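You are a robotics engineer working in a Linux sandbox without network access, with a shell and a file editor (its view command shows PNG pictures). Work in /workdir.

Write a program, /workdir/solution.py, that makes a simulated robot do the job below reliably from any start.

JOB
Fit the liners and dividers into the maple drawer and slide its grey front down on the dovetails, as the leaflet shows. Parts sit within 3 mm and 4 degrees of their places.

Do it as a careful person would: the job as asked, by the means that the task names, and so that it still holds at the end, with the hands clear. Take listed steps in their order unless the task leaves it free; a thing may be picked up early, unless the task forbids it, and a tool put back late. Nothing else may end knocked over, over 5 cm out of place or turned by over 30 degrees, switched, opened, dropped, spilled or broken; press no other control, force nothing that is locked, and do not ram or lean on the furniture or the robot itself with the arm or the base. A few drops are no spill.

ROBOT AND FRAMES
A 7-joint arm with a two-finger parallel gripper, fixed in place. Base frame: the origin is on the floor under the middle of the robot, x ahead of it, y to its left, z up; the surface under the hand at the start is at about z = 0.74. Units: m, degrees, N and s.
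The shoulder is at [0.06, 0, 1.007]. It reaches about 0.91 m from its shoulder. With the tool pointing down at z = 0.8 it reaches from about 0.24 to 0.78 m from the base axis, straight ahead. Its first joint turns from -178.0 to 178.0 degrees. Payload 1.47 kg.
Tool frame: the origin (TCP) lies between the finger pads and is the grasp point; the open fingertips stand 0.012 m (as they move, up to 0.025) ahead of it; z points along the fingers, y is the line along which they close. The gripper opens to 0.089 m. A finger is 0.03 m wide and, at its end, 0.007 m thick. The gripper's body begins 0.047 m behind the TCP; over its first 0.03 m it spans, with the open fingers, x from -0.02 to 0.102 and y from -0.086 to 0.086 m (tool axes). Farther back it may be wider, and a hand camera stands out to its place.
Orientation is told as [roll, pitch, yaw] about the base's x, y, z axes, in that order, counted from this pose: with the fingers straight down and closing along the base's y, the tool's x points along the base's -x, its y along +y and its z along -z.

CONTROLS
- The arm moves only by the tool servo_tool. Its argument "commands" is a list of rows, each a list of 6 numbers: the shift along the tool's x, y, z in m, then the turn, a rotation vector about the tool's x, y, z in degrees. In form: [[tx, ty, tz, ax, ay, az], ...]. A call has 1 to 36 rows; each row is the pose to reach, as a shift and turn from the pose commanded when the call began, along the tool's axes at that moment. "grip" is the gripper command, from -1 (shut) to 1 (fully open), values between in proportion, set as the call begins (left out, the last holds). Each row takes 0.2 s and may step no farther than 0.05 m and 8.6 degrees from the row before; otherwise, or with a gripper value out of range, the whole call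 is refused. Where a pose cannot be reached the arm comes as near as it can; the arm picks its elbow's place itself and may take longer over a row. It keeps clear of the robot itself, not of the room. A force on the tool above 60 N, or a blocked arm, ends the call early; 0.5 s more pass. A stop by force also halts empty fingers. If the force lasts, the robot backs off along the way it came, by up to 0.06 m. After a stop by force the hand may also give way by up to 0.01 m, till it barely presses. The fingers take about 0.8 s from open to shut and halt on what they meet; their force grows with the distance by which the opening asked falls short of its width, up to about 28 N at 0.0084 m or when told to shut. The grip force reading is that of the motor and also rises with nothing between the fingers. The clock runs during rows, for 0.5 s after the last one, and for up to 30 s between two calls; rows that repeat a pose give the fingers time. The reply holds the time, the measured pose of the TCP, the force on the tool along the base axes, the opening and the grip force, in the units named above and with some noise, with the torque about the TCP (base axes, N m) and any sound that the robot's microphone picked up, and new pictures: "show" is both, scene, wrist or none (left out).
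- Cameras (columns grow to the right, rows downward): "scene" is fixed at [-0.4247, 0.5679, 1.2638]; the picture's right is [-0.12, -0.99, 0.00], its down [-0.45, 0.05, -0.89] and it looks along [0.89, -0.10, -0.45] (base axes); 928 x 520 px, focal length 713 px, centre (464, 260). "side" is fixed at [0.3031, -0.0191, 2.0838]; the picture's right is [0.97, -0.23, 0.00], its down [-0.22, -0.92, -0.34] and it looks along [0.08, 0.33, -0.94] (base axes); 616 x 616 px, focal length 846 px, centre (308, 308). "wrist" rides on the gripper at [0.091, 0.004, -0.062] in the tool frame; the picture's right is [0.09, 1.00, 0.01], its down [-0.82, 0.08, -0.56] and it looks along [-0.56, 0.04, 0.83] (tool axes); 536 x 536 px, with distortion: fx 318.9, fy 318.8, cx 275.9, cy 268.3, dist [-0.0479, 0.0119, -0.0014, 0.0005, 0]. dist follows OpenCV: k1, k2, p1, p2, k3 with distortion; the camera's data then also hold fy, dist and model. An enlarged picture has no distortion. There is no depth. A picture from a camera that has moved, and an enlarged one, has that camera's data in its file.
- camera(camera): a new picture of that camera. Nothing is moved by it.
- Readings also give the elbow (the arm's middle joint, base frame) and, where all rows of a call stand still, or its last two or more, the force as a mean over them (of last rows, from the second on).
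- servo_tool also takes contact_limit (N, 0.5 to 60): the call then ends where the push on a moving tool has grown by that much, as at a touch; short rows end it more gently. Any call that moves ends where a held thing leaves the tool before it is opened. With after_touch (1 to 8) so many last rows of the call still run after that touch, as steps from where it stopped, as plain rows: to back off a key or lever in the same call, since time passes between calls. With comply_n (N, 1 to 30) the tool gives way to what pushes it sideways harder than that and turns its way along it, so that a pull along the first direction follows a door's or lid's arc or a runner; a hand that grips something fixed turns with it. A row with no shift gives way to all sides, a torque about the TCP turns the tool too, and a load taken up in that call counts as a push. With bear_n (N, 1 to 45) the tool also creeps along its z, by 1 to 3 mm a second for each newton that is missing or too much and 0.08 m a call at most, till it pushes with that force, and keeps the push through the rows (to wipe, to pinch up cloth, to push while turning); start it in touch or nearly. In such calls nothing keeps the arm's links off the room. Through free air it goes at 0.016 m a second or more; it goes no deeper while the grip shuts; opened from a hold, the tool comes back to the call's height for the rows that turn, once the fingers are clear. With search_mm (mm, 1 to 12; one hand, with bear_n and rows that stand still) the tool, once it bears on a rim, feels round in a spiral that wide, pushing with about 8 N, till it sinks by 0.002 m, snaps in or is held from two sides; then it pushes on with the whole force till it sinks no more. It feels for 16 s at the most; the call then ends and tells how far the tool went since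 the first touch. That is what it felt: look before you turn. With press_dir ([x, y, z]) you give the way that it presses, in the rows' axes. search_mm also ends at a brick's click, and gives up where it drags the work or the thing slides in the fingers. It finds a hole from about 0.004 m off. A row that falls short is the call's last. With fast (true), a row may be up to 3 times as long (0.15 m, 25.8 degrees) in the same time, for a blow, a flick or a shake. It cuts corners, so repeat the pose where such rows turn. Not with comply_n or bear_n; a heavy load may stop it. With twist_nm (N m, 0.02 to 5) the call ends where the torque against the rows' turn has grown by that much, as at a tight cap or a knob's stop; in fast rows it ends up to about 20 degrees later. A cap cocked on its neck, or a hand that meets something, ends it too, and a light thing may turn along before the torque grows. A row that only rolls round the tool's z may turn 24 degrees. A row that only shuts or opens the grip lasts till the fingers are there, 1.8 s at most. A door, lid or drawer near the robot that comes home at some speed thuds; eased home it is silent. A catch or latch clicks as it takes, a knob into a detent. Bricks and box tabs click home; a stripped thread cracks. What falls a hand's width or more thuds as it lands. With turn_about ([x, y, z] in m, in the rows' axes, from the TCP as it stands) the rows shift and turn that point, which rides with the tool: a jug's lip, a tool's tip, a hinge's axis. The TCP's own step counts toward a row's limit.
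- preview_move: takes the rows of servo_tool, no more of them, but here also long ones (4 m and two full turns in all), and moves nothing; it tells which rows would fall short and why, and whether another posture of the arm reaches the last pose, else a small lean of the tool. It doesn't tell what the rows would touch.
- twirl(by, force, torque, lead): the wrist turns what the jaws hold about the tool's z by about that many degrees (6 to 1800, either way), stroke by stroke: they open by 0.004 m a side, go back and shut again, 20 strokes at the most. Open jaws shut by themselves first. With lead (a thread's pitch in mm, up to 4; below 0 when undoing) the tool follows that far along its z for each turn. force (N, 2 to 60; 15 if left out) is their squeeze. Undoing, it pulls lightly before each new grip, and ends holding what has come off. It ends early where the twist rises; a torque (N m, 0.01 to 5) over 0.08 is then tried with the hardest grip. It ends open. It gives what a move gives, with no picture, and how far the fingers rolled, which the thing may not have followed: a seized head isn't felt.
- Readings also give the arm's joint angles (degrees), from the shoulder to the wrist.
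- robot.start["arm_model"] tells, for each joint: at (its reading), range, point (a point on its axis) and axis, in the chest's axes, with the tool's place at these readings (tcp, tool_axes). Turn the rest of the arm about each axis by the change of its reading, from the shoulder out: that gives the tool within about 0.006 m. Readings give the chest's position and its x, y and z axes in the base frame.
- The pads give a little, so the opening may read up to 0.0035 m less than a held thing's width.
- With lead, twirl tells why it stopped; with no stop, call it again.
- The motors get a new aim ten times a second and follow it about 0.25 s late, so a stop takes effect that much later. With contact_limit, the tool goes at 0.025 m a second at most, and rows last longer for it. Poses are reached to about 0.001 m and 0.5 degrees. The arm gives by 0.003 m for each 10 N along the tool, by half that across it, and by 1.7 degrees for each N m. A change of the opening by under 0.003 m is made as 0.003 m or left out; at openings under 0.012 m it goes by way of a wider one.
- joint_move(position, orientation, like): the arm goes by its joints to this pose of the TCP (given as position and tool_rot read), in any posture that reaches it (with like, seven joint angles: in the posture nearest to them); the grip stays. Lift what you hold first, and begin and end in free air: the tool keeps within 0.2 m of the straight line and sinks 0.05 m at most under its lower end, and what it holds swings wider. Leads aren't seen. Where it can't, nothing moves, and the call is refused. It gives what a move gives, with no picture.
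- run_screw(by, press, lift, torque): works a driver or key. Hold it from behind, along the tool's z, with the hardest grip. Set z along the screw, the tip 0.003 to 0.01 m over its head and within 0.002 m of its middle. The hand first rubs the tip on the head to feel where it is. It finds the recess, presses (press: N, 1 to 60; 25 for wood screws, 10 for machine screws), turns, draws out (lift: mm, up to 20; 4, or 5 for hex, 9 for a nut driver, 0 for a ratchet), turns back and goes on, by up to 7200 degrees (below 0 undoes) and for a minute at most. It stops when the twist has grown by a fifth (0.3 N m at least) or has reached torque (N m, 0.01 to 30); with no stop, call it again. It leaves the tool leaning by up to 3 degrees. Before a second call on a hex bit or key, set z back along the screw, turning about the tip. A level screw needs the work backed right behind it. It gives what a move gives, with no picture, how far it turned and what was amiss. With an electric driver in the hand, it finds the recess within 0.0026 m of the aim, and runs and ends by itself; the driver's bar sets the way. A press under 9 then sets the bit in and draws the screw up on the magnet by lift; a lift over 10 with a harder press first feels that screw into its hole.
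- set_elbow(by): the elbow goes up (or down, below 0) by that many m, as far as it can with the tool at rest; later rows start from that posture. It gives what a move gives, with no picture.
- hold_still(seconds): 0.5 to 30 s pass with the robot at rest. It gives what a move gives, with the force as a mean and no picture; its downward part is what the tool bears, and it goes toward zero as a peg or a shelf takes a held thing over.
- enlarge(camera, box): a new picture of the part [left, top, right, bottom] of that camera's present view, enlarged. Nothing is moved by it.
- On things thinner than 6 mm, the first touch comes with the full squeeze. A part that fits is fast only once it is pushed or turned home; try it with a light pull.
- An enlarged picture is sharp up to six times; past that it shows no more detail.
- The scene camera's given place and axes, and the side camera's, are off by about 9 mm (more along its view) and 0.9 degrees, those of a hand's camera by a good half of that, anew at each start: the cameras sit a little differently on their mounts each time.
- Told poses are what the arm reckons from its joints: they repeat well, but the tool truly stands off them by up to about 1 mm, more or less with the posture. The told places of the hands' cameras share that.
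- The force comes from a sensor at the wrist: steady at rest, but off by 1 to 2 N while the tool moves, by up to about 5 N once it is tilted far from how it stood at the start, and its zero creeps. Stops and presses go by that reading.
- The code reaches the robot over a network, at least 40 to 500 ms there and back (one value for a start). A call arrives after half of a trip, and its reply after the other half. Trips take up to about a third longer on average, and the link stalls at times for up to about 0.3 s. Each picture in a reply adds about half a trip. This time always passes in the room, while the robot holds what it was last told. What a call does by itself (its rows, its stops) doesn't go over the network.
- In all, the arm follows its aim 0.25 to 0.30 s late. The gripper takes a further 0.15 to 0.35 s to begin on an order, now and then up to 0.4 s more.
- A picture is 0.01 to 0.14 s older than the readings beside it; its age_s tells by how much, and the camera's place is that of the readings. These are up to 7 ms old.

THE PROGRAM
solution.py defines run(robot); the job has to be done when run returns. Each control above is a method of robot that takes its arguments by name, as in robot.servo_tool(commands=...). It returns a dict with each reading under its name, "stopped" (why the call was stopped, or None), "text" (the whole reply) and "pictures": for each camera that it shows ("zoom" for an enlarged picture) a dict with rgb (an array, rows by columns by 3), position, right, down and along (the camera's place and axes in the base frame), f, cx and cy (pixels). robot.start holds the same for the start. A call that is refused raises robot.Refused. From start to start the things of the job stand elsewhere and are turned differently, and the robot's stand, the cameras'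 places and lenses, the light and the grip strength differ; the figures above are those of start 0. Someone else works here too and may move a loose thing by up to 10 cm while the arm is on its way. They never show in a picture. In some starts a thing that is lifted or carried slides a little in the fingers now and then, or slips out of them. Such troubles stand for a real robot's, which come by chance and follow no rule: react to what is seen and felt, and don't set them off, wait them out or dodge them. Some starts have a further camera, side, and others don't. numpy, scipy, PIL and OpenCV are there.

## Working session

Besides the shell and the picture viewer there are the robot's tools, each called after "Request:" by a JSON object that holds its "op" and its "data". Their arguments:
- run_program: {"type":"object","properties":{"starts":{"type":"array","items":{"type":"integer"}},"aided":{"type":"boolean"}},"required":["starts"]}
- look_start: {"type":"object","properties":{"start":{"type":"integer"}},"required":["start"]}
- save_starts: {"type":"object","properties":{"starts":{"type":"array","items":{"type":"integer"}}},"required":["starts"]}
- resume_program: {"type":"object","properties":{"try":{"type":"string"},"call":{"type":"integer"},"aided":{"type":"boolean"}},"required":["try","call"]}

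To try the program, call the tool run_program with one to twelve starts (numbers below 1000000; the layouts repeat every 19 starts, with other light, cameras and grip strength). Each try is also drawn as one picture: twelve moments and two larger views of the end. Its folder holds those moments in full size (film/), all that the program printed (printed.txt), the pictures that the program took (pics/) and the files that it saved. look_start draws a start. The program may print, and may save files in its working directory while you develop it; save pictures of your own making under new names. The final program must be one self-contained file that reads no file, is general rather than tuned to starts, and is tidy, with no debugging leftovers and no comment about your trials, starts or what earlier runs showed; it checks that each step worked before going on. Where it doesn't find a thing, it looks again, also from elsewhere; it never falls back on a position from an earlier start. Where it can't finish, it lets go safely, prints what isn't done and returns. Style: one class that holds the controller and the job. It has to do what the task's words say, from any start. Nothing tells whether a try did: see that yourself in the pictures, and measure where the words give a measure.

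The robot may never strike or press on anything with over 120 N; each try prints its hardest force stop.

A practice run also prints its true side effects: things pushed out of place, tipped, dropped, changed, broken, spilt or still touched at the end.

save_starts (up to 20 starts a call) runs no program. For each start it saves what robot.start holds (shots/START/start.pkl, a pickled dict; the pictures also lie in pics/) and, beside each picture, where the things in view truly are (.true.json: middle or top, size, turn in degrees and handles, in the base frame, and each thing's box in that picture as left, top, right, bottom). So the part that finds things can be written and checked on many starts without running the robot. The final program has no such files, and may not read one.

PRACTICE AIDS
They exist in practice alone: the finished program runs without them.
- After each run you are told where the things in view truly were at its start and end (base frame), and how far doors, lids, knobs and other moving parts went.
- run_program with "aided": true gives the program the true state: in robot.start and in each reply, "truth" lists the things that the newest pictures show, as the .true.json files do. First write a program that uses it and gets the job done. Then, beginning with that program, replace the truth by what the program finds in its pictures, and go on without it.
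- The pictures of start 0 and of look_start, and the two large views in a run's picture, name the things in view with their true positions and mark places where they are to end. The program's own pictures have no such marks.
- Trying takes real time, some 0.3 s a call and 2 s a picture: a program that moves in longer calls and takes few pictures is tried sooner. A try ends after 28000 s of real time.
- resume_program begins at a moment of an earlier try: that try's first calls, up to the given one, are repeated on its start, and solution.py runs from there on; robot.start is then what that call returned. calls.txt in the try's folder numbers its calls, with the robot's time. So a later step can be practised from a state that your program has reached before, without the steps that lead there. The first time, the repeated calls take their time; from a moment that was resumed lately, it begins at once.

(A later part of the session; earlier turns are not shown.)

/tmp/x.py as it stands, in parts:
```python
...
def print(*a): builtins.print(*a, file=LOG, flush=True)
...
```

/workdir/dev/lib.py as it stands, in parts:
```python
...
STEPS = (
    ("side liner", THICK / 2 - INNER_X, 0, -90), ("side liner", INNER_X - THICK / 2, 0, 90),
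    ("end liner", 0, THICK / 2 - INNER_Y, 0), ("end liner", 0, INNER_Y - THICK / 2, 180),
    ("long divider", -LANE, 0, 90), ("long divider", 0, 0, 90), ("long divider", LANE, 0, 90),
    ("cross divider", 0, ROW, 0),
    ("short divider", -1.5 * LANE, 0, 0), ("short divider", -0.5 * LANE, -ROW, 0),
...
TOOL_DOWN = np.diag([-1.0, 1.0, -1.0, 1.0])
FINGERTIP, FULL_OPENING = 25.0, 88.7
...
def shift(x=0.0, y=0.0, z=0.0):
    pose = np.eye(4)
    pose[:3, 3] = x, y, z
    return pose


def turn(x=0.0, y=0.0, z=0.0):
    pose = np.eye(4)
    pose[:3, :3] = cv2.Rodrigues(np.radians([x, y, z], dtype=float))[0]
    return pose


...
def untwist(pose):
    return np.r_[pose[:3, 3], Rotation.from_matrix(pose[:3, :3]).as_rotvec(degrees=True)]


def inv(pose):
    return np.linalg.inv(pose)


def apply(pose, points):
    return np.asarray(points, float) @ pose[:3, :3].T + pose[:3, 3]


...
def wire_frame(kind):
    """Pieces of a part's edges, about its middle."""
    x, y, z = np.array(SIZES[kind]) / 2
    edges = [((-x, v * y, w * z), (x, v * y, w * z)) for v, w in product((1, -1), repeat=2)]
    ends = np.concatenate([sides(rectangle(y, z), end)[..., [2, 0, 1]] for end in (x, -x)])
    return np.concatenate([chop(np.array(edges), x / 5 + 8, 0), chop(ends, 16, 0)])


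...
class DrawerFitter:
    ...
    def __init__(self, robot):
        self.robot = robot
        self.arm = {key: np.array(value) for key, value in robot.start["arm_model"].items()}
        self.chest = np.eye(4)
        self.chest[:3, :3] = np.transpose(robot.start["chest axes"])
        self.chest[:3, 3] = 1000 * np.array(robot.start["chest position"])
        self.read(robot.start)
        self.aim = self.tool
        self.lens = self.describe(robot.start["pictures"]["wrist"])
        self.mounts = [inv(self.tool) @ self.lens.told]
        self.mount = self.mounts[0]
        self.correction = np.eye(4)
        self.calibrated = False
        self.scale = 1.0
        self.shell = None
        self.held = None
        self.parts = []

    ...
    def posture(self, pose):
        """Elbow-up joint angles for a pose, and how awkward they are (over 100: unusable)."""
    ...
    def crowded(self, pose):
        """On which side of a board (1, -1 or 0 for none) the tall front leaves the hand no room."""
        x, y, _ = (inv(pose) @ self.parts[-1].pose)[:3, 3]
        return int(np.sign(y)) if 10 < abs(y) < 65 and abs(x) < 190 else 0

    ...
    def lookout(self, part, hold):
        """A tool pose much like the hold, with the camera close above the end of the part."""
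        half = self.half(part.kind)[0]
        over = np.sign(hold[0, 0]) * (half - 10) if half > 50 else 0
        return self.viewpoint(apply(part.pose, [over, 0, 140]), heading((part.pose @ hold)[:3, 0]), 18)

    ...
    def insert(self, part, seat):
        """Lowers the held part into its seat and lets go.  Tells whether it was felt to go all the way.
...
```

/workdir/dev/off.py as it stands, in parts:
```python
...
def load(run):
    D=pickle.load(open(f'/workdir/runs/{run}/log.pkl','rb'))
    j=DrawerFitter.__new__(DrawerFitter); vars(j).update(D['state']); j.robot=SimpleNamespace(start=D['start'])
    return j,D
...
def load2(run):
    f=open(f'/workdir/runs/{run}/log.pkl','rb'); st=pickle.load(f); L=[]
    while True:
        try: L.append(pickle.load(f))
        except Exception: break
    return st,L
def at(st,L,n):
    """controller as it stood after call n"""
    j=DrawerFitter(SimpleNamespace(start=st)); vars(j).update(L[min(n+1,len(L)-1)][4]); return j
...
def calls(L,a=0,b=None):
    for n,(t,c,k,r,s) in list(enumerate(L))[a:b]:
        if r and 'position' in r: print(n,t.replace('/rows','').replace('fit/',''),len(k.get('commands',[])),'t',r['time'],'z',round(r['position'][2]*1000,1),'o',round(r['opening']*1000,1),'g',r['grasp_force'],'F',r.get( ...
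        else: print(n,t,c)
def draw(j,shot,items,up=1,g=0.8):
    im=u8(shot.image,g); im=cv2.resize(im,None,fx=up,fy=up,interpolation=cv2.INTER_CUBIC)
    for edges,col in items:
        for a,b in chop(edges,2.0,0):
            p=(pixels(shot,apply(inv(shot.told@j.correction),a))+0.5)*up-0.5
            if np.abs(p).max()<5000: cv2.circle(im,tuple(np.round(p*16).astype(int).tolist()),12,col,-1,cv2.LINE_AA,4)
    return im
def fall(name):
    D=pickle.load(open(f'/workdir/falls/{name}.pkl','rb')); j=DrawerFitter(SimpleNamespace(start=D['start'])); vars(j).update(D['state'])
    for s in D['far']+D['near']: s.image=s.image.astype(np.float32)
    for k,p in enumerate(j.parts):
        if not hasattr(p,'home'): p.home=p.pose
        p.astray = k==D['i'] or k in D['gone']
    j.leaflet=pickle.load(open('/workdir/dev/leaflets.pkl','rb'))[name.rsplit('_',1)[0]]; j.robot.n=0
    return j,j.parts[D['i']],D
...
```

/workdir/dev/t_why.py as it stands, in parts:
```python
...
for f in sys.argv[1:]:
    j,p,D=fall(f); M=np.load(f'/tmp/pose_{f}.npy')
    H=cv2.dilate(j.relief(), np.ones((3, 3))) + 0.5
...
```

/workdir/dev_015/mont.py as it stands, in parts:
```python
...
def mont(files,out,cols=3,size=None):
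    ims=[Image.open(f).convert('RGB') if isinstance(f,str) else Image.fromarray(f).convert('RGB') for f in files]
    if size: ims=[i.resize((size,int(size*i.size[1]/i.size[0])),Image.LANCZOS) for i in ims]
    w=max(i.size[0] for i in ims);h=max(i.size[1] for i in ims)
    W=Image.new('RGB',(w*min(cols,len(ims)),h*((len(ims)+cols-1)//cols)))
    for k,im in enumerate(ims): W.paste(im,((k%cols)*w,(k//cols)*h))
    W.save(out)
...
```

View /workdir/runs/016_start13/film.png

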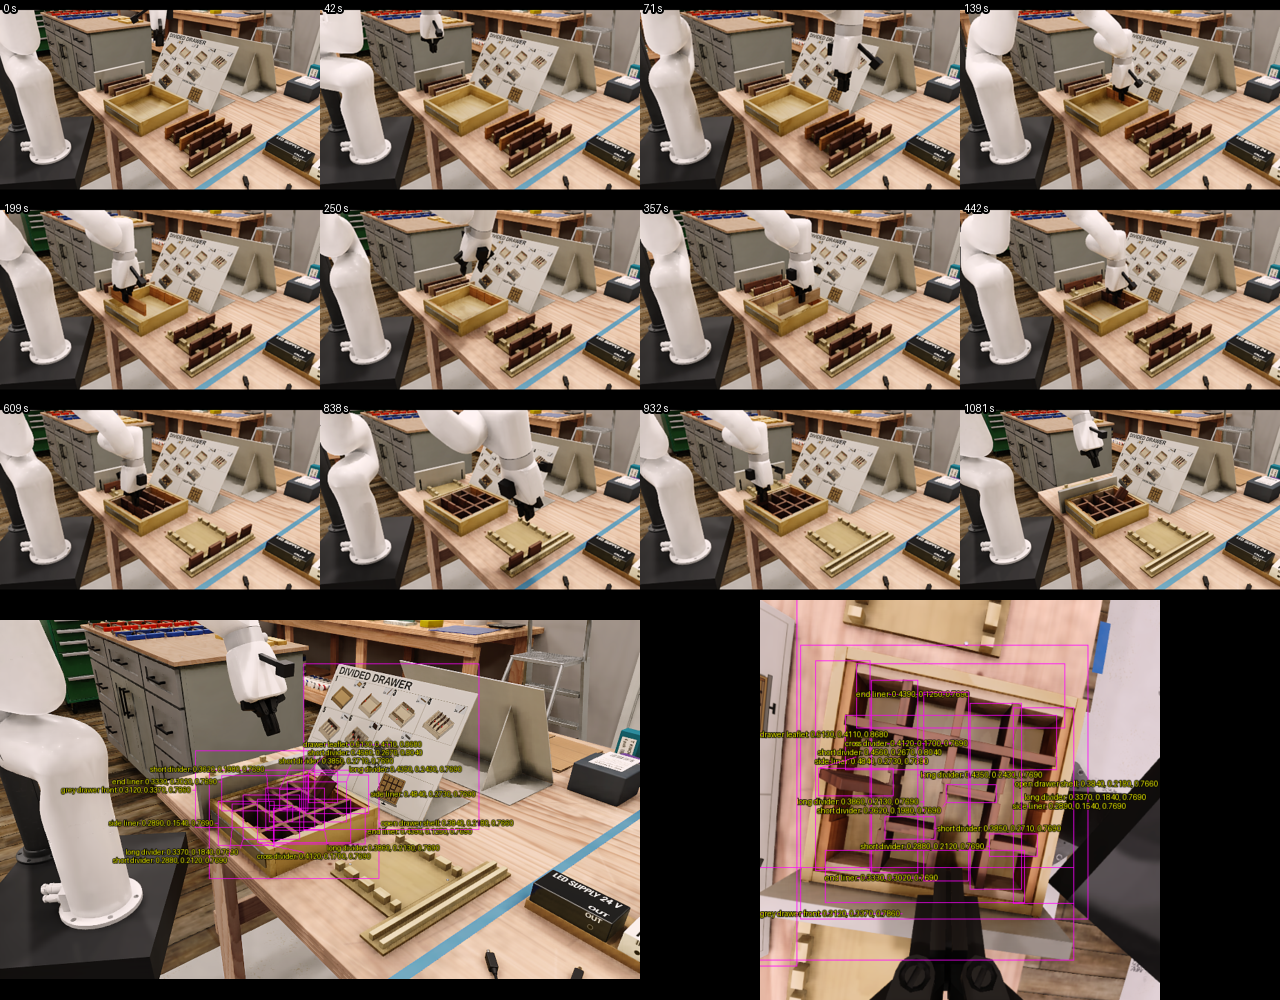

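```bash
cd /workdir && cat > /tmp/c2.py <<'EOF'
import sys; sys.path.insert(0,'/workdir/dev')
from off import *
st,L=load2(sys.argv[1]); a,b=int(sys.argv[2]),int(sys.argv[3]); last={}
for n,(t,c,k,r,s) in list(enumerate(L))[a:b]:
    calls(L,n,n+1)
    if r and r.get('truth'):
        cur=[(t['name'],tuple(np.round(np.array(t['centre'])*1000).tolist()),round(t['yaw']),t.get('tilt')) for t in r['truth'] if 'lead' not in t['name'] and 'leaflet' not in t['name']]
        ch=[c for c in cur if c not in last]
        if ch and last: print('      ',[c for c in ch if any(w in c[0] for w in sys.argv[4:])])
        last=set(cur)
EOF
python3 /tmp/c2.py 016_start13 425 501 shell front short | cut -c1-330; grep -n inspect runs/016_start13/log.txt
```

```text
425 run/run/fit/install/inspect/watch_shell/views/zoom enlarge
426 run/run/install/pick/sight/travel/swing 0 t 952.8 z 936.4 o 15.6 g 0.1 F [0.7, 0.6, 0.9]  
427 run/run/install/pick/sight/travel/move 3 t 954.1 z 900.1 o 25.5 g 0.1 F [0.6, 0.8, 0.8]  
428 run/run/install/pick/sight/snap 2 t 955.1 z 900.1 o 25.5 g 0.0 F [0.62, 0.74, 0.94]  
429 run/run/install/pick/move 4 t 956.7 z 885.3 o 25.5 g 0.1 F [0.4, 0.3, 0.6]  
430 run/run/install/pick/poise/feel 3 t 957.9 z 885.1 o 25.5 g 0.1 F [0.61, 0.5, 0.92]  
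431 run/run/install/pick/lower/move 15 t 961.5 z 839.2 o 25.5 g 0.1 F [0.7, 0.8, 1.0]  
432 run/run/install/pick/clasp 4 t 963.4 z 839.4 o 18.5 g 28.0 F [0.68, 0.45, 1.24]  
433 run/run/install/pick/move 16 t 967.2 z 894.4 o 18.5 g 28.3 F [0.6, 0.8, -3.9]  
       [('grey drawer front', (264.0, 550.0, 847.0), -149, 0)]
434 run/run/install/insert/travel/rise/move 3 t 968.5 z 936.3 o 18.5 g 27.7 F [0.5, 1.0, -3.6]  
       [('grey drawer front', (264.0, 550.0, 889.0), -149, 0)]
435 run/run/install/insert/travel/swing 0 t 970.9 z 937.2 o 18.5 g 27.7 F [0.5, 0.7, -3.8]  
       [('grey drawer front', (302.0, 343.0, 890.0), -143, 0)]
436 run/run/install/insert/travel/move 2 t 972.7 z 923.0 o 18.5 g 28.0 F [0.4, 0.8, -3.6]  
       [('grey drawer front', (302.0, 342.0, 875.0), -143, 0)]
437 run/run/install/insert/align/snap 2 t 973.7 z 922.9 o 18.5 g 27.6 F [0.55, 0.76, -3.71]  
438 run/run/install/insert/poise/feel 3 t 975.1 z 921.3 o 18.5 g 28.2 F [0.53, 0.78, -3.74]  
       [('grey drawer front', (302.0, 342.0, 874.0), -143, 0)]
439 run/run/install/insert/lower/move 30 t 981.8 z 903.0 o 18.5 g 27.7 F [0.6, 0.8, -3.8]  
       [('grey drawer front', (302.0, 342.0, 856.0), -143, 0)]
440 run/run/install/insert/lower/move 25 t 987.4 z 888.6 o 18.5 g 28.1 F [0.5, 1.1, -3.7]  
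       [('grey drawer front', (302.0, 343.0, 841.0), -143, 0), ('short divider', (366.0, 211.0, 769.0), 37, 0)]
441 run/run/install/insert/lower/move 30 t 992.8 z 854.9 o 18.5 g 28.0 F [0.5, 0.8, -3.5] stopped in row 24: the force on the tool changed by as much as was asked; the commanded po 
       [('grey drawer front', (302.0, 342.0, 808.0), -143, 0), ('short divider', (457.0, 280.0, 769.0), 37, 0)]
442 run/run/install/insert/lower/feel 3 t 994.1 z 854.6 o 18.5 g 27.4 F [0.65, 0.9, -3.34]  
       [('grey drawer front', (302.0, 342.0, 807.0), -143, 0)]
443 run/run/install/insert/lower/feel 3 t 995.4 z 854.4 o 18.5 g 28.6 F [0.4, 0.72, -2.89]  
444 run/run/install/insert/lower/feel 3 t 996.6 z 854.3 o 18.5 g 28.3 F [-0.23, 0.01, -1.34]  
445 run/run/install/insert 4 t 998.1 z 856.7 o 18.5 g 27.5 F [0.0, 0.8, -4.0]  
       [('grey drawer front', (302.0, 342.0, 809.0), -143, 0)]
446 run/run/install/insert/lower/move 19 t 999.4 z 855.1 o 18.5 g 27.8 F [0.2, 0.5, -3.1] stopped in row 3: the force on the tool changed by as much as was asked; the commanded pos 
       [('grey drawer front', (302.0, 342.0, 807.0), -143, 0)]
447 run/run/install/insert/lower/feel 3 t 1000.6 z 855.1 o 18.5 g 28.0 F [0.29, 0.61, -3.27]  
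448 run/run/install/insert/lower/feel 3 t 1001.9 z 855.1 o 18.5 g 27.9 F [0.36, 0.61, -3.26]  
449 run/run/install/insert/lower/feel 3 t 1003.1 z 855.0 o 18.5 g 27.6 F [0.2, 0.42, -2.73]  
450 run/run/install/insert/lower/feel 3 t 1004.4 z 854.6 o 18.5 g 27.8 F [-0.75, -0.36, -0.64]  
451 run/run/install/insert 4 t 1005.8 z 856.1 o 18.5 g 27.4 F [-0.7, -0.1, -4.5]  
       [('grey drawer front', (302.0, 343.0, 808.0), -143, 0)]
452 run/run/install/insert/lower/move 20 t 1007.2 z 855.7 o 18.5 g 27.8 F [0.1, 0.6, -3.7] stopped in row 4: the force on the tool changed by as much as was asked; the commanded pos 
453 run/run/install/insert/lower/feel 3 t 1008.5 z 855.2 o 18.5 g 28.0 F [0.57, 0.81, -3.91]  
       [('grey drawer front', (302.0, 342.0, 808.0), -143, 0)]
454 run/run/install/insert/lower/feel 3 t 1009.7 z 854.9 o 18.5 g 27.5 F [-1.05, -0.79, -2.47]  
       [('grey drawer front', (302.0, 343.0, 807.0), -143, 0)]
455 run/run/install/insert/lower/feel 3 t 1010.9 z 854.9 o 18.5 g 28.1 F [-1.66, -0.38, -2.32]  
456 run/run/install/insert/lower/feel 3 t 1012.2 z 854.2 o 18.5 g 27.6 F [-1.32, -0.58, -1.61]  
       [('grey drawer front', (302.0, 342.0, 807.0), -143, 0)]
457 run/run/install/insert 4 t 1013.6 z 856.1 o 18.5 g 27.5 F [-0.3, 0.6, -4.3]  
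       [('open drawer shell', (386.0, 232.0, 766.0), -143, 0), ('grey drawer front', (302.0, 343.0, 808.0), -143, 0)]
458 run/run/install/insert/lower/move 19 t 1014.8 z 855.6 o 18.5 g 27.7 F [-0.6, 0.8, -4.2] stopped in row 3: the force on the tool changed by as much as was asked; the commanded pos 
       [('short divider', (291.0, 217.0, 769.0), 37, 0)]
459 run/run/install/insert/lower/feel 3 t 1016.1 z 855.5 o 18.5 g 27.8 F [-2.01, 1.05, -3.38]  
       [('grey drawer front', (303.0, 343.0, 808.0), -143, 0)]
460 run/run/install/insert/lower/feel 3 t 1017.3 z 855.2 o 18.5 g 28.0 F [-0.56, 1.06, -3.37]  
       [('grey drawer front', (302.0, 343.0, 807.0), -143, 0)]
461 run/run/install/insert/lower/feel 3 t 1018.6 z 855.1 o 18.5 g 28.0 F [-0.11, 1.18, -3.61]  
462 run/run/install/insert/lower/feel 3 t 1019.8 z 855.1 o 18.5 g 28.4 F [-2.85, -0.16, -0.16]  
463 run/run/install/insert 4 t 1021.3 z 857.3 o 18.5 g 27.7 F [1.7, 1.9, -3.7]  
       [('grey drawer front', (302.0, 342.0, 810.0), -143, 0)]
464 run/run/install/insert/lower/move 20 t 1022.8 z 853.8 o 18.5 g 27.8 F [1.1, 1.8, -4.4] stopped in row 4: the force on the tool changed by as much as was asked; the commanded pos 
       [('open drawer shell', (385.0, 232.0, 766.0), -143, 0), ('grey drawer front', (302.0, 342.0, 806.0), -143, 0), ('short divider', (290.0, 217.0, 769.0), 37, 0)]
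465 run/run/install/insert/lower/feel 3 t 1024.1 z 853.7 o 18.5 g 28.1 F [0.47, 0.84, -3.27]  
       [('grey drawer front', (302.0, 342.0, 806.0), -143, 1)]
466 run/run/install/insert/lower/feel 3 t 1025.3 z 853.7 o 18.5 g 27.7 F [0.54, 0.89, -3.25]  
467 run/run/install/insert/lower/feel 3 t 1026.5 z 853.7 o 18.5 g 27.6 F [0.52, 0.85, -3.25]  
468 run/run/install/insert/lower/feel 3 t 1027.8 z 853.1 o 18.5 g 27.8 F [-0.2, 0.0, -1.61]  
469 run/run/install/insert/let_go/set_grip 2 t 1029.6 z 852.7 o 24.0 g 0.0 F [-0.14, 0.03, 0.18]  
       [('open drawer shell', (386.0, 232.0, 766.0), -143, 0), ('grey drawer front', (302.0, 342.0, 805.0), -143, 1)]
470 run/run/install/insert/let_go/move 5 t 1031.3 z 890.8 o 24.0 g 0.1 F [0.5, 0.6, 0.3]  
471 run/run/install/press_home/travel/rise/move 3 t 1032.5 z 937.5 o 24.0 g 0.0 F [0.4, 0.7, 0.3]  
472 run/run/install/press_home/travel/swing 0 t 1033.5 z 936.1 o 24.0 g 0.0 F [0.6, 0.5, 0.6]  
473 run/run/install/press_home/travel/move 2 t 1034.5 z 932.0 o 0.0 g 22.1 F [0.6, 0.7, 0.7]  
474 run/run/install/press_home/poise/feel 3 t 1035.7 z 932.1 o 0.0 g 21.5 F [0.58, 0.75, 0.55]  
475 run/run/install/press_home/lower/move 30 t 1042.4 z 886.7 o 0.0 g 22.2 F [0.4, 0.7, 0.6]  
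476 run/run/install/press_home/lower/move 20 t 1044.3 z 880.2 o 0.0 g 22.6 F [0.4, 0.6, 0.6] stopped in row 7: the force on the tool changed by as much as was asked; the commanded pos 
       [('open drawer shell', (385.0, 232.0, 766.0), -143, 0), ('grey drawer front', (301.0, 342.0, 805.0), -143, 1), ('short divider', (365.0, 211.0, 769.0), 37, 0), ('short divider', (456.0, 279.0, 769.0), 37, 0)]
477 run/run/install/press_home/lower/feel 3 t 1045.6 z 880.2 o 0.0 g 22.0 F [0.5, 0.72, 0.61]  
       [('short divider', (380.0, 285.0, 769.0), 37, 0)]
478 run/run/install/press_home/lower/feel 3 t 1046.9 z 880.2 o 0.0 g 21.6 F [0.36, 0.55, 2.67]  
       []
479 run/run/install/press_home/lower/move 30 t 1048.8 z 880.2 o 0.0 g 22.0 F [-0.2, 0.1, 2.4] stopped in row 7: the force on the tool changed by as much as was asked; the commanded pos 
       [('short divider', (455.0, 279.0, 769.0), 37, 0)]
480 run/run/install/press_home/lower/feel 3 t 1050.1 z 880.0 o 0.0 g 21.8 F [0.5, 0.66, 0.44]  
       [('open drawer shell', (384.0, 218.0, 766.0), -149, 0), ('grey drawer front', (312.0, 337.0, 786.0), -149, 0), ('short divider', (288.0, 212.0, 769.0), 31, 0), ('short divider', (362.0, 198.0, 769.0), 31, 0), ('short divider', (385.0, 271.0, 769.0), 31, 0), ('short divider', (456.0, 267.0, 804.0), 31, 47)]
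481 run/run/install/press_home/lower/feel 3 t 1051.3 z 879.0 o 0.0 g 21.9 F [0.54, 0.74, 0.55]  
482 run/run/install/press_home/lower/feel 3 t 1052.5 z 879.1 o 0.0 g 22.4 F [0.58, 0.77, 0.63]  
483 run/run/install/press_home/lower/feel 3 t 1053.8 z 877.8 o 0.0 g 21.9 F [0.58, 0.8, 0.62]  
484 run/run/install/press_home/lower/move 30 t 1060.6 z 860.8 o 0.0 g 22.8 F [-0.2, 0.3, 3.4]  
485 run/run/install/press_home/lower/move 7 t 1062.6 z 860.9 o 0.0 g 22.4 F [0.7, 0.8, 0.8] stopped in row 7: the force on the tool changed by as much as was asked; the commanded pos 
486 run/run/install/press_home/lower/feel 3 t 1063.8 z 860.9 o 0.0 g 22.2 F [0.43, 0.69, 1.08]  
487 run/run/install/press_home/lower/feel 3 t 1065.1 z 860.8 o 0.0 g 22.3 F [-0.03, 0.45, 3.09]  
488 run/run/install/press_home/lower/feel 3 t 1066.3 z 860.8 o 0.0 g 22.5 F [0.11, 0.73, 3.14]  
489 run/run/install/press_home/lower/feel 3 t 1067.6 z 860.8 o 0.0 g 22.1 F [-0.56, -0.4, 5.47]  
490 run/run/install/press_home/lower/move 5 t 1069.2 z 860.7 o 0.0 g 21.9 F [-2.2, -1.6, 9.7]  
491 run/run/install/inspect/watch_shell/views/rise/move 4 t 1070.7 z 937.8 o 0.0 g 22.1 F [0.7, 0.6, 0.5]  
492 run/run/install/inspect/watch_shell/views/go_to_see/swing 0 t 1073.6 z 957.3 o 0.0 g 22.4 F [0.5, 0.3, 0.9]  
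493 run/run/install/inspect/watch_shell/views/snap 2 t 1074.6 z 957.0 o 0.0 g 22.1 F [0.49, 0.46, 0.89]  
494 run/run/fit/install/inspect/watch_shell/views/zoom enlarge
495 run/run/install/inspect/watch_shell/views/go_to_see/swing 0 t 1076.2 z 1087.8 o 0.0 g 22.5 F [0.7, 0.1, 1.1]  
496 run/run/install/inspect/watch_shell/views/snap 2 t 1077.3 z 1087.7 o 0.0 g 21.6 F [0.38, 0.39, 0.76]  
497 run/run/fit/install/inspect/watch_shell/views/zoom enlarge
498 run/run/install/inspect/watch_shell/views/go_to_see/swing 0 t 1080.0 z 957.3 o 0.0 g 22.3 F [0.7, 0.4, 1.0]  
499 run/run/install/inspect/watch_shell/views/snap 2 t 1081.0 z 957.5 o 0.0 g 21.8 F [0.44, 0.29, 0.83]  
500 run/run/fit/install/inspect/watch_shell/views/zoom enlarge
32:inspect [ 0.38 -0.15 -0.01] 1.0
56:inspect [ 0.42 -0.09  0.06] 1.0
71:inspect [-0.07  0.03 -0.02] 0.99
86:inspect [0.07 0.1  0.07] 1.0
103:inspect [ 0.07 -0.17 -0.01] 1.0
121:inspect [-0.29  0.12  0.  ] 1.0
133:inspect [ 0.27  0.08 -0.03] 0.99
168:inspect [-0.08 -0.1   0.03] 0.99
201:inspect [-0.2   0.01 -0.01] 1.0
221:inspect [ 0.19 -0.01  0.  ] 0.99
242:inspect [-0.31  0.01 -0.  ] 1.0
264:inspect [0.03 0.04 0.  ] 1.0
287:inspect [-0.03 -0.02  0.  ] 1.0
353:inspect [ 1.71  0.87 -0.33] 0.54
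354:inspect [ 0.34 -0.46  0.02] 1.0
```

```bash
cd /workdir && cat > /tmp/c3.py <<'EOF'
import sys; sys.path.insert(0,'/workdir/dev')
from off import *
st,L=load2('016_start0')
for n in (215,218,219,231,232):
    t,c,k,r,s=L[n]; print(n,t,{a:(np.round(b,3).tolist() if a!='commands' else np.round(b[-1],3)) for a,b in k.items()}); print('   ',r['text'][:700].replace('\n',' | '))
print(st['arm_model']['range'])
EOF
python3 /tmp/c3.py; grep "==" runs/016_start0/log.txt; python3 /tmp/c2.py 016_start16 388 396 shell front | cut -c1-250
```

```text
215 run/run/fit/install/inspect/watch_shell/views/go_to_see/swing {'position': [0.362, 0.405, 0.959], 'orientation': [0.0, 24.0, -132.257], 'like': [53.796, -6.584, 0.0, 134.723, -5.19, 28.08, 10.083]}
    time: 495.0 | position: [0.3619, 0.4042, 0.9588] | tool_rot: [-0.1, 23.8, -132.5] | contact_force: [-0.4, -0.9, 0.4] | ft_torque: [0.12, -0.02, 0.01] | opening: 0.0164 | grasp_force: 0.1 | joint angles: [50.3, -6.6, 3.4, 134.6, -4.3, 28.3, 9.7] | elbow: [0.0689, 0.0159, 1.3039] | chest position: [0.0, -0.0, 1.0071] | chest axes: [[1.0, 0.0, 0.0], [0.0, 1.0, 0.0], [0.0, 0.0, 1.0]]
218 run/run/fit/install/pick/sight/travel/swing {'position': [0.196, 0.609, 0.943], 'orientation': [0.0, 18.0, 40.978], 'like': [73.413, 53.669, 0.0, 39.437, 9.758, 102.068, -146.822]}
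    time: 500.4 | position: [0.1958, 0.6087, 0.9438] | tool_rot: [0.0, 17.8, 40.9] | contact_force: [-0.8, 0.3, -0.1] | ft_torque: [-0.06, -0.08, 0.01] | opening: 0.0164 | grasp_force: 0.0 | joint angles: [73.4, 53.1, 0.2, 40.2, 9.5, 101.6, -146.7] | elbow: [0.1361, 0.255, 1.1409] | chest position: [-0.0001, -0.0001, 1.0071] | chest axes: [[1.0, 0.0, 0.0001], [0.0, 1.0, 0.0001], [-0.0001, -0.0001, 1.0]]
219 run/run/fit/install/pick/sight/travel/move/rows {'commands': array([-0.07,  0.03,  0.08,  0.  , -0.  , -0.  ]), 'grip': -0.6}
    time: 502.0 | position: [0.2002, 0.6192, 0.9309] | tool_rot: [0.3, 18.0, 41.0] | contact_force: [-0.5, 0.8, -0.7] | ft_torque: [-0.13, -0.05, 0.03] | opening: 0.0164 | grasp_force: 0.0 | joint angles: [72.9, 65.7, 0.8, 19.6, 9.6, 109.6, -145.6] | elbow: [0.1441, 0.2761, 1.0799] | out of reach, approached as far as the arm can: row 1 (row 1: the arm is stretched; short by 0.007 m and 0.0 degrees) | joints allow a turn about the tool's z of: [320.0, -30.0] | chest position: [0.0, -0.0, 1.0071] | chest axes: [[1.0, 0.0, 0.0], [0.0, 1.0, 0.0], [0.0, 0.0, 1.0]]
231 run/run/fit/install/pick/sight/travel/swing {'position': [0.196, 0.609, 0.943], 'orientation': [-0.0, 18.0, 40.974], 'like': [73.408, 53.767, 0.0, 39.264, 9.76, 102.142, -146.809]}
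    time: 520.9 | position: [0.1964, 0.6093, 0.9425] | tool_rot: [-0.1, 18.0, 41.0] | contact_force: [-0.5, 0.7, -0.8] | ft_torque: [-0.12, -0.04, 0.01] | opening: 0.0164 | grasp_force: 0.1 | joint angles: [73.9, 54.3, -1.4, 38.4, 10.7, 102.7, -147.1] | elbow: [0.1361, 0.258, 1.1361] | chest position: [0.0, -0.0, 1.0071] | chest axes: [[1.0, 0.0, 0.0], [0.0, 1.0, 0.0], [0.0, 0.0, 1.0]]
232 run/run/fit/install/pick/sight/travel/move/rows {'commands': array([-0.07,  0.03,  0.08, -0.  , -0.  ,  0.  ]), 'grip': -0.6}
    time: 522.6 | position: [0.1995, 0.6189, 0.9314] | tool_rot: [-0.1, 17.9, 40.9] | contact_force: [0.0, 0.4, -0.3] | ft_torque: [-0.09, 0.03, 0.0] | opening: 0.0164 | grasp_force: 0.0 | joint angles: [73.3, 64.5, -0.1, 21.8, 10.1, 108.8, -145.7] | elbow: [0.1429, 0.2748, 1.086] | out of reach, approached as far as the arm can: row 1 (row 1: the arm is stretched; short by 0.008 m and 0.0 degrees) | joints allow a turn about the tool's z of: [320.0, -30.0] | chest position: [0.0, -0.0, 1.0071] | chest axes: [[1.0, 0.0, 0.0], [0.0, 1.0, 0.0], [0.0, 0.0, 1.0]]
[[-175.0, 175.0], [-116.0, 118.0], [-175.0, 175.0], [-3.0, 181.0], [-175.0, 175.0], [-95.0, 178.0], [-175.0, 175.0]]
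== side liner [0. 0. 0.] from [ -10.59 -269.77   -0.18  179.52] t 71.8
== side liner [0. 0. 0.] from [ -6.03 171.03  -0.17 179.55] t 164.3
== end liner [-0.02  0.44  0.02] from [   2.03 -229.05   -0.22  179.62] t 243.4
== end liner [-0.02 -0.47  0.01] from [ -5.49 250.16  -0.23  -0.45] t 313.7
== long divider [ 0.12 -0.02 -0.13] from [  -9.9  -190.78    0.09   -0.48] t 384.7
== long divider [ 0.14  0.01 -0.15] from [ -10.86 -309.3    -0.2   179.57] t 437.8
== long divider [ 0.16  0.18 -0.08] from [ -5.21 289.71  -0.26 179.56] t 496.1
== long divider [ 0.13  0.17 -0.08] from [ -5.06 289.76  -0.26 179.55] t 516.2
== long divider [ 0.08  0.16 -0.05] from [ -5.17 289.78  -0.26 179.53] t 536.7
== long divider [ 0.12  0.17 -0.05] from [ -5.04 289.79  -0.26 179.58] t 555.4
== long divider [ 0.09  0.16 -0.06] from [ -5.13 289.8   -0.26 179.55] t 574.5
== long divider [ 0.12  0.15 -0.06] from [ -5.25 289.82  -0.26 179.54] t 594.7
388 run/run/install/pick/poise/feel 3 t 875.2 z 889.4 o 26.6 g 0.1 F [1.08, -0.08, -0.85]  
389 run/run/install/pick/lower/move 15 t 878.9 z 843.3 o 26.6 g 0.0 F [1.0, -0.1, -0.7]  
390 run/run/install/pick/clasp 4 t 880.9 z 843.3 o 18.7 g 27.9 F [0.93, -0.18, -0.47]  
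391 run/run/install/pick/move 16 t 884.7 z 898.4 o 18.7 g 27.8 F [1.0, -0.1, -3.8]  
       [('grey drawer front', (532.0, 336.0, 849.0), 167, 0)]
392 run/run/install/insert/travel/rise/move 3 t 886.0 z 939.8 o 18.7 g 27.7 F [0.9, -0.4, -3.8]  
       [('grey drawer front', (532.0, 336.0, 891.0), 167, 0)]
393 run/run/install/insert/travel/swing 0 t 887.5 z 950.4 o 0.0 g 22.6 F [3.4, -2.1, 0.4] the held thing left the tool; the commanded pose is now the measured one 
       [('grey drawer front', (498.0, 151.0, 805.0), 171, 58)]
394 run/run/inspect/watch_shell/views/go_to_see/swing 0 t 890.0 z 960.0 o 0.0 g 22.9 F [1.3, -0.2, -0.3]  
       [('grey drawer front', (492.0, 133.0, 780.0), 173, 108)]
395 run/run/inspect/watch_shell/views/snap 2 t 891.0 z 959.9 o 0.0 g 22.5 F [1.28, -0.21, -0.32]  
```

View /workdir/runs/016_start16/film.png

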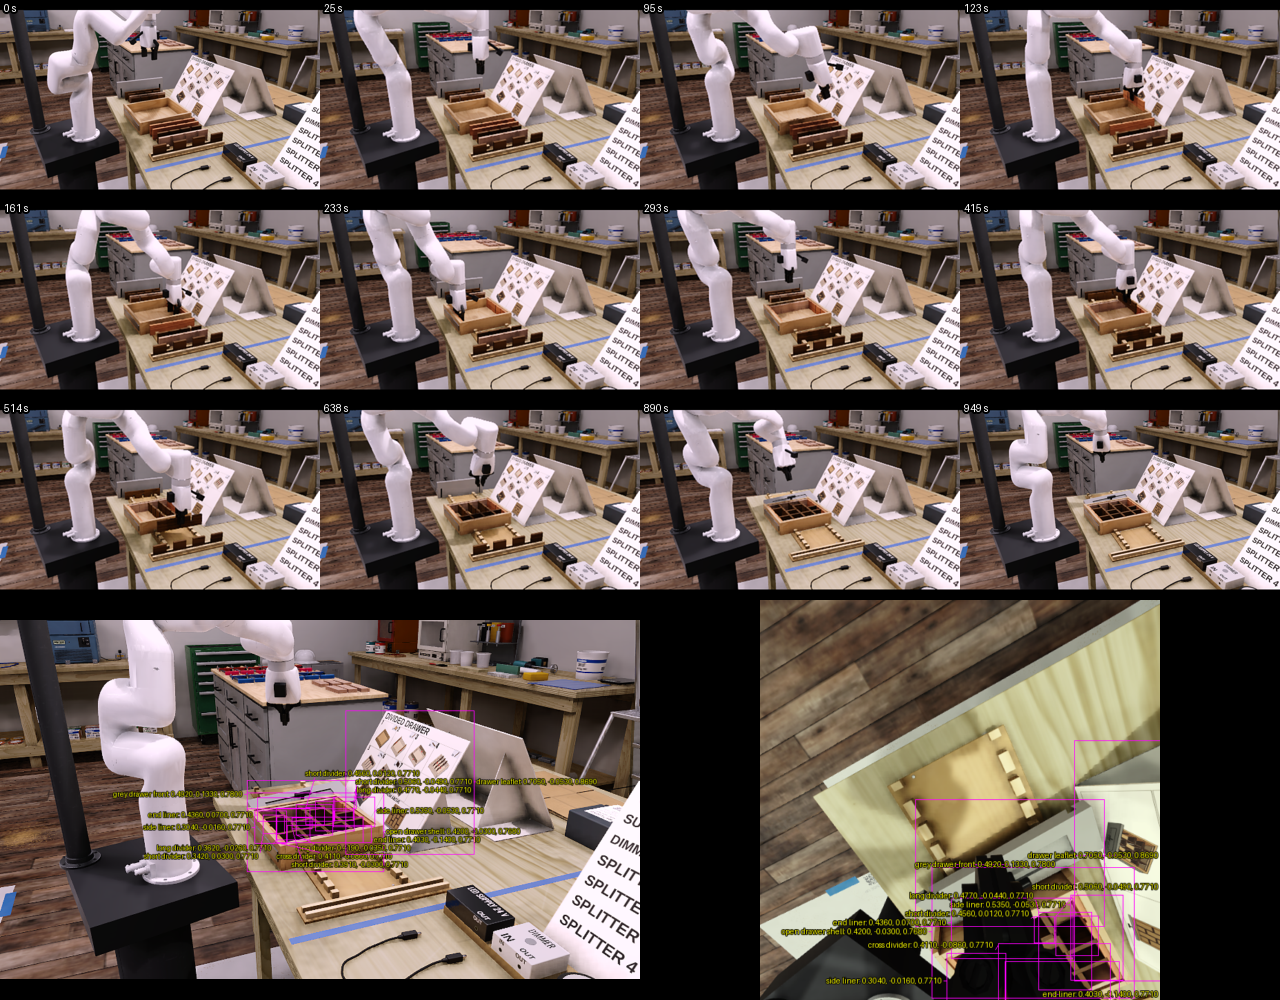

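```bash
cd /workdir && cat dev/v_spot.py dev/mont.py dev/falls.py; ls falls /tmp/pose_* 2>/dev/null | head -70 | tr '\n' ' '; ls /tmp/*.sh /tmp/c*.py
```

```text
import sys; sys.path.insert(0,'/workdir/dev')
from off import *
ims=[]
for f in sys.argv[1:]:
    j,p,D=fall(f); t=D['truth']; c=np.array(t['centre'])*1000
    S=D['near'][1::2]
    G=j.spot(S,p.kind); print(f,G[0][0],G[0][1][:3,3]-c,t,j.scale)
    for s in S[:4]: ims.append(draw(j,s,[(apply(g[1],wire_frame(p.kind)*j.scale),(255,0,0)) for g in G[:1]],1))
mont(ims,'/tmp/a.png',4,380)
import sys
from PIL import Image
def mont(files,out,cols=3,size=None):
    ims=[Image.open(f).convert('RGB') if isinstance(f,str) else Image.fromarray(f).convert('RGB') for f in files]
    if size: ims=[i.resize((size,int(size*i.size[1]/i.size[0])),Image.LANCZOS) for i in ims]
    w=max(i.size[0] for i in ims);h=max(i.size[1] for i in ims)
    W=Image.new('RGB',(w*min(cols,len(ims)),h*((len(ims)+cols-1)//cols)))
    for k,im in enumerate(ims): W.paste(im,((k%cols)*w,(k//cols)*h))
    W.save(out)
if __name__=='__main__':
    mont(sys.argv[4:],sys.argv[1],int(sys.argv[2]),int(sys.argv[3]) or None)
import sys,re,ast,os; sys.path.insert(0,'/workdir/dev')
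from off import *
os.makedirs('/workdir/falls',exist_ok=True)
for f in sorted(glob.glob('/workdir/runs/'+sys.argv[1]+'*/log.txt')):
    R=[l for l in open(f) if l.startswith('RECORD')]
    if not R: continue
    run=f.split('/')[-2]; st,L=load2(run); gone=[]
    for k,l in enumerate(R):
        i,n0,n1,n2=map(int,l.split()[1:5]); T=ast.literal_eval(l[l.index('{'):])
        def get(a,b):
            out=[]
            for n in range(a,b):
                if L[n][3] and L[n][3].get('pictures'):
                    s=pic(st,L,n); s.image=s.image.astype(np.float16); out.append(s)
            return out
        j=at(st,L,n0); s0=dict(st); s0['pictures']={'wrist':st['pictures']['wrist']}
        pickle.dump(dict(start=s0,state=L[n0+1][4],i=i,truth=T,far=get(n0,n1),near=get(n1,n2),gone=list(gone)),open(f'/workdir/falls/{run[:3]}_{run[9:]}_{k}.pkl','wb'))
        gone.append(i)
    del L
/tmp/pose_013_21_0.npy /tmp/pose_013_24_0.npy /tmp/pose_014_19_0.npy /tmp/pose_014_19_1.npy /tmp/pose_014_19_2.npy /tmp/pose_014_22_0.npy /tmp/pose_014_22_1.npy /tmp/pose_014_22_2.npy /tmp/pose_014_25_0.npy /tmp/pose_014_26_0.npy /tmp/pose_014_27_0.npy /tmp/pose_014_27_1.npy /tmp/pose_014_27_2.npy /tmp/pose_014_28_0.npy /tmp/pose_014_28_1.npy /tmp/pose_014_30_0.npy /tmp/pose_014_30_1.npy /tmp/pose_014_30_2.npy /tmp/pose_014_35_0.npy /tmp/pose_014_35_1.npy /tmp/pose_014_35_2.npy /tmp/pose_014_36_0.npy /tmp/pose_014_36_1.npy /tmp/pose_014_36_2.npy /tmp/pose_014_37_0.npy /tmp/pose_014_8_0.npy /tmp/pose_014_9_0.npy  falls: 013_21_0.pkl 013_24_0.pkl 014_19_0.pkl 014_19_1.pkl 014_19_2.pkl 014_22_0.pkl 014_22_1.pkl 014_22_2.pkl 014_25_0.pkl 014_26_0.pkl 014_27_0.pkl 014_27_1.pkl 014_27_2.pkl 014_28_0.pkl 014_28_1.pkl 014_30_0.pkl 014_30_1.pkl 014_30_2.pkl 014_35_0.pkl 014_35_1.pkl 014_35_2.pkl 014_36_0.pkl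 014_36_1.pkl 014_36_2.pkl 014_37_0.pkl 014_8_0.pkl 014_9_0.pkl /tmp/c.py
/tmp/c2.py
/tmp/c3.py
/tmp/ts.sh
```

```bash
cd /workdir && cat > dev/v_all.py <<'EOF'
import sys; sys.path.insert(0,'/workdir/dev')
from off import *
ims=[]
for f in sys.argv[1:]:
    j,p,D=fall(f); M=np.load(f'/tmp/pose_{f}.npy')
    S=D['near'][0::2]
    s=S[0]
    im=draw(j,s,[(apply(M,wire_frame(p.kind)*j.scale),(255,0,0))],1); cv2.putText(im,f,(5,25),0,0.9,(0,0,255),2); ims.append(im)
    print(f,untwist(inv(j.bench)@M)[:3],untwist(inv(j.leaflet)@M)[:3])
mont(ims,'/tmp/a.png',4,400)
EOF
python3 dev/v_all.py 013_24_0 014_30_0 014_36_1 014_25_0 014_22_2 014_35_2 014_28_1 014_36_2
```

```text
013_24_0 [   2.5  -142.3   -29.87] [-180.97 -158.88   22.51]
014_30_0 [  5.81 159.53 -27.33] [-148.19  181.53   24.87]
014_36_1 [-10.59 151.79 -36.76] [-172.59  129.79   16.48]
014_25_0 [  21.83 -279.33  -43.96] [-120.17 -325.33   10.39]
014_22_2 [ 228.69 -241.87  -49.15] [  28.69 -285.87    4.68]
014_35_2 [ 133.3  -253.91  -47.95] [ -24.7  -297.91    7.54]
014_28_1 [ 366.59 -309.82  -51.13] [ 175.24 -250.58    4.12]
014_36_2 [ 263.52 -201.94  -26.65] [ 101.52 -223.94   26.59]
```

View /tmp/a.png

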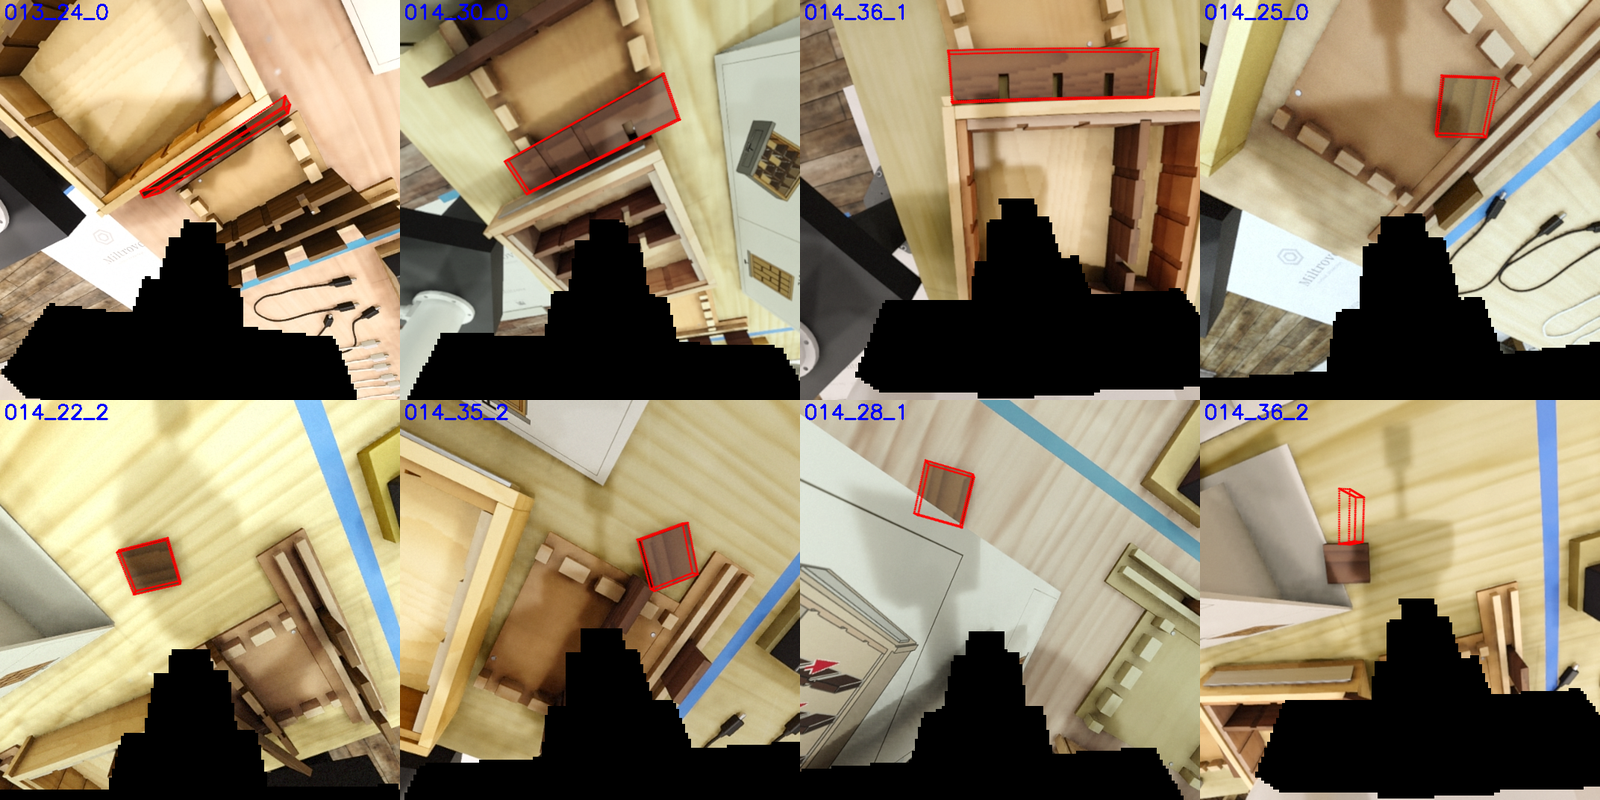

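```bash
cd /workdir && cat > /tmp/c4.py <<'EOF'
import sys; sys.path.insert(0,'/workdir/dev')
from off import *
st,L=load2('016_start0'); j=at(st,L,217); self=j
kind,x,y,yaw=STEPS[6]; seat=shift(x*j.scale,y*j.scale,-3.5)@turn(z=yaw)
part=[p for p in j.parts if p.kind==kind and p.seat is None][0]; print(j.crowded(part.pose))
for way in (0,180):
    depth=11; hold=turn(z=way)@TOOL_DOWN@shift(z=depth-FINGERTIP)
    poses=[shift(z=up)@pose for pose in (part.pose@hold,j.shell@seat@hold) for up in (0,80)]+[j.lookout(part,hold)]
    for p in poses: print(way,j.posture(p))
EOF
python3 /tmp/c4.py
cat > dev/states.py <<'EOF'
import sys,os; sys.path.insert(0,'/workdir/dev')
from off import *
os.makedirs('/workdir/states',exist_ok=True)
for d in sorted(glob.glob('/workdir/runs/'+sys.argv[1]+'*')):
    name=d.split('/')[-1]
    if os.path.exists(f'/workdir/states/{name}.pkl'): continue
    f=open(d+'/log.pkl','rb'); st=pickle.load(f)
    while True:
        try: t,c,k,r,s=pickle.load(f)
        except EOFError: s=None; break
        if 'survey' not in t: break
    s0=dict(st); s0['pictures']={'wrist':st['pictures']['wrist']}
    if s: pickle.dump((s0,s),open(f'/workdir/states/{name}.pkl','wb'))
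EOF
python3 dev/states.py 016; python3 dev/states.py 015;  python3 dev/states.py 014; ls states | wc -l
```

```text
-1
0 (array([76.06, 57.1 ,  0.  , 56.59,  0.01, 66.31, 35.05]), np.float64(0.02300624917684808))
0 (array([76.06, 54.1 ,  0.  , 48.78,  0.01, 77.12, 35.05]), np.float64(0.02300906092076843))
0 (array([ 46.36,  28.31,   0.  , 105.27,   0.01,  46.42, 176.02]), np.float64(214.6304999482626))
0 (array([ 46.36,  21.61,   0.  , 101.13,   0.  ,  57.26, 176.02]), np.float64(214.63108888767758))
0 (array([ 77.69,  46.63,   0.  ,  73.47, -14.8 ,  46.26,  45.67]), np.float64(0.06747788021385592))
180 (array([  76.05,   57.08,    0.  ,   56.63,    0.01,   66.29, -144.96]), np.float64(6.730067990329556))
180 (array([  76.05,   54.07,    0.  ,   48.84,    0.01,   77.09, -144.96]), np.float64(6.729868820413142))
180 (array([ 46.37,  28.31,   0.  , 105.28,   0.01,  46.41,  -3.97]), np.float64(3.773804310931208e-06))
180 (array([ 46.37,  21.6 ,   0.  , 101.14,   0.  ,  57.26,  -3.97]), np.float64(3.7670740852763147e-06))
180 (array([  73.42,   68.06,    0.  ,   29.59,    9.37,   97.58, -147.64]), np.float64(233.6186514753166))
36
```

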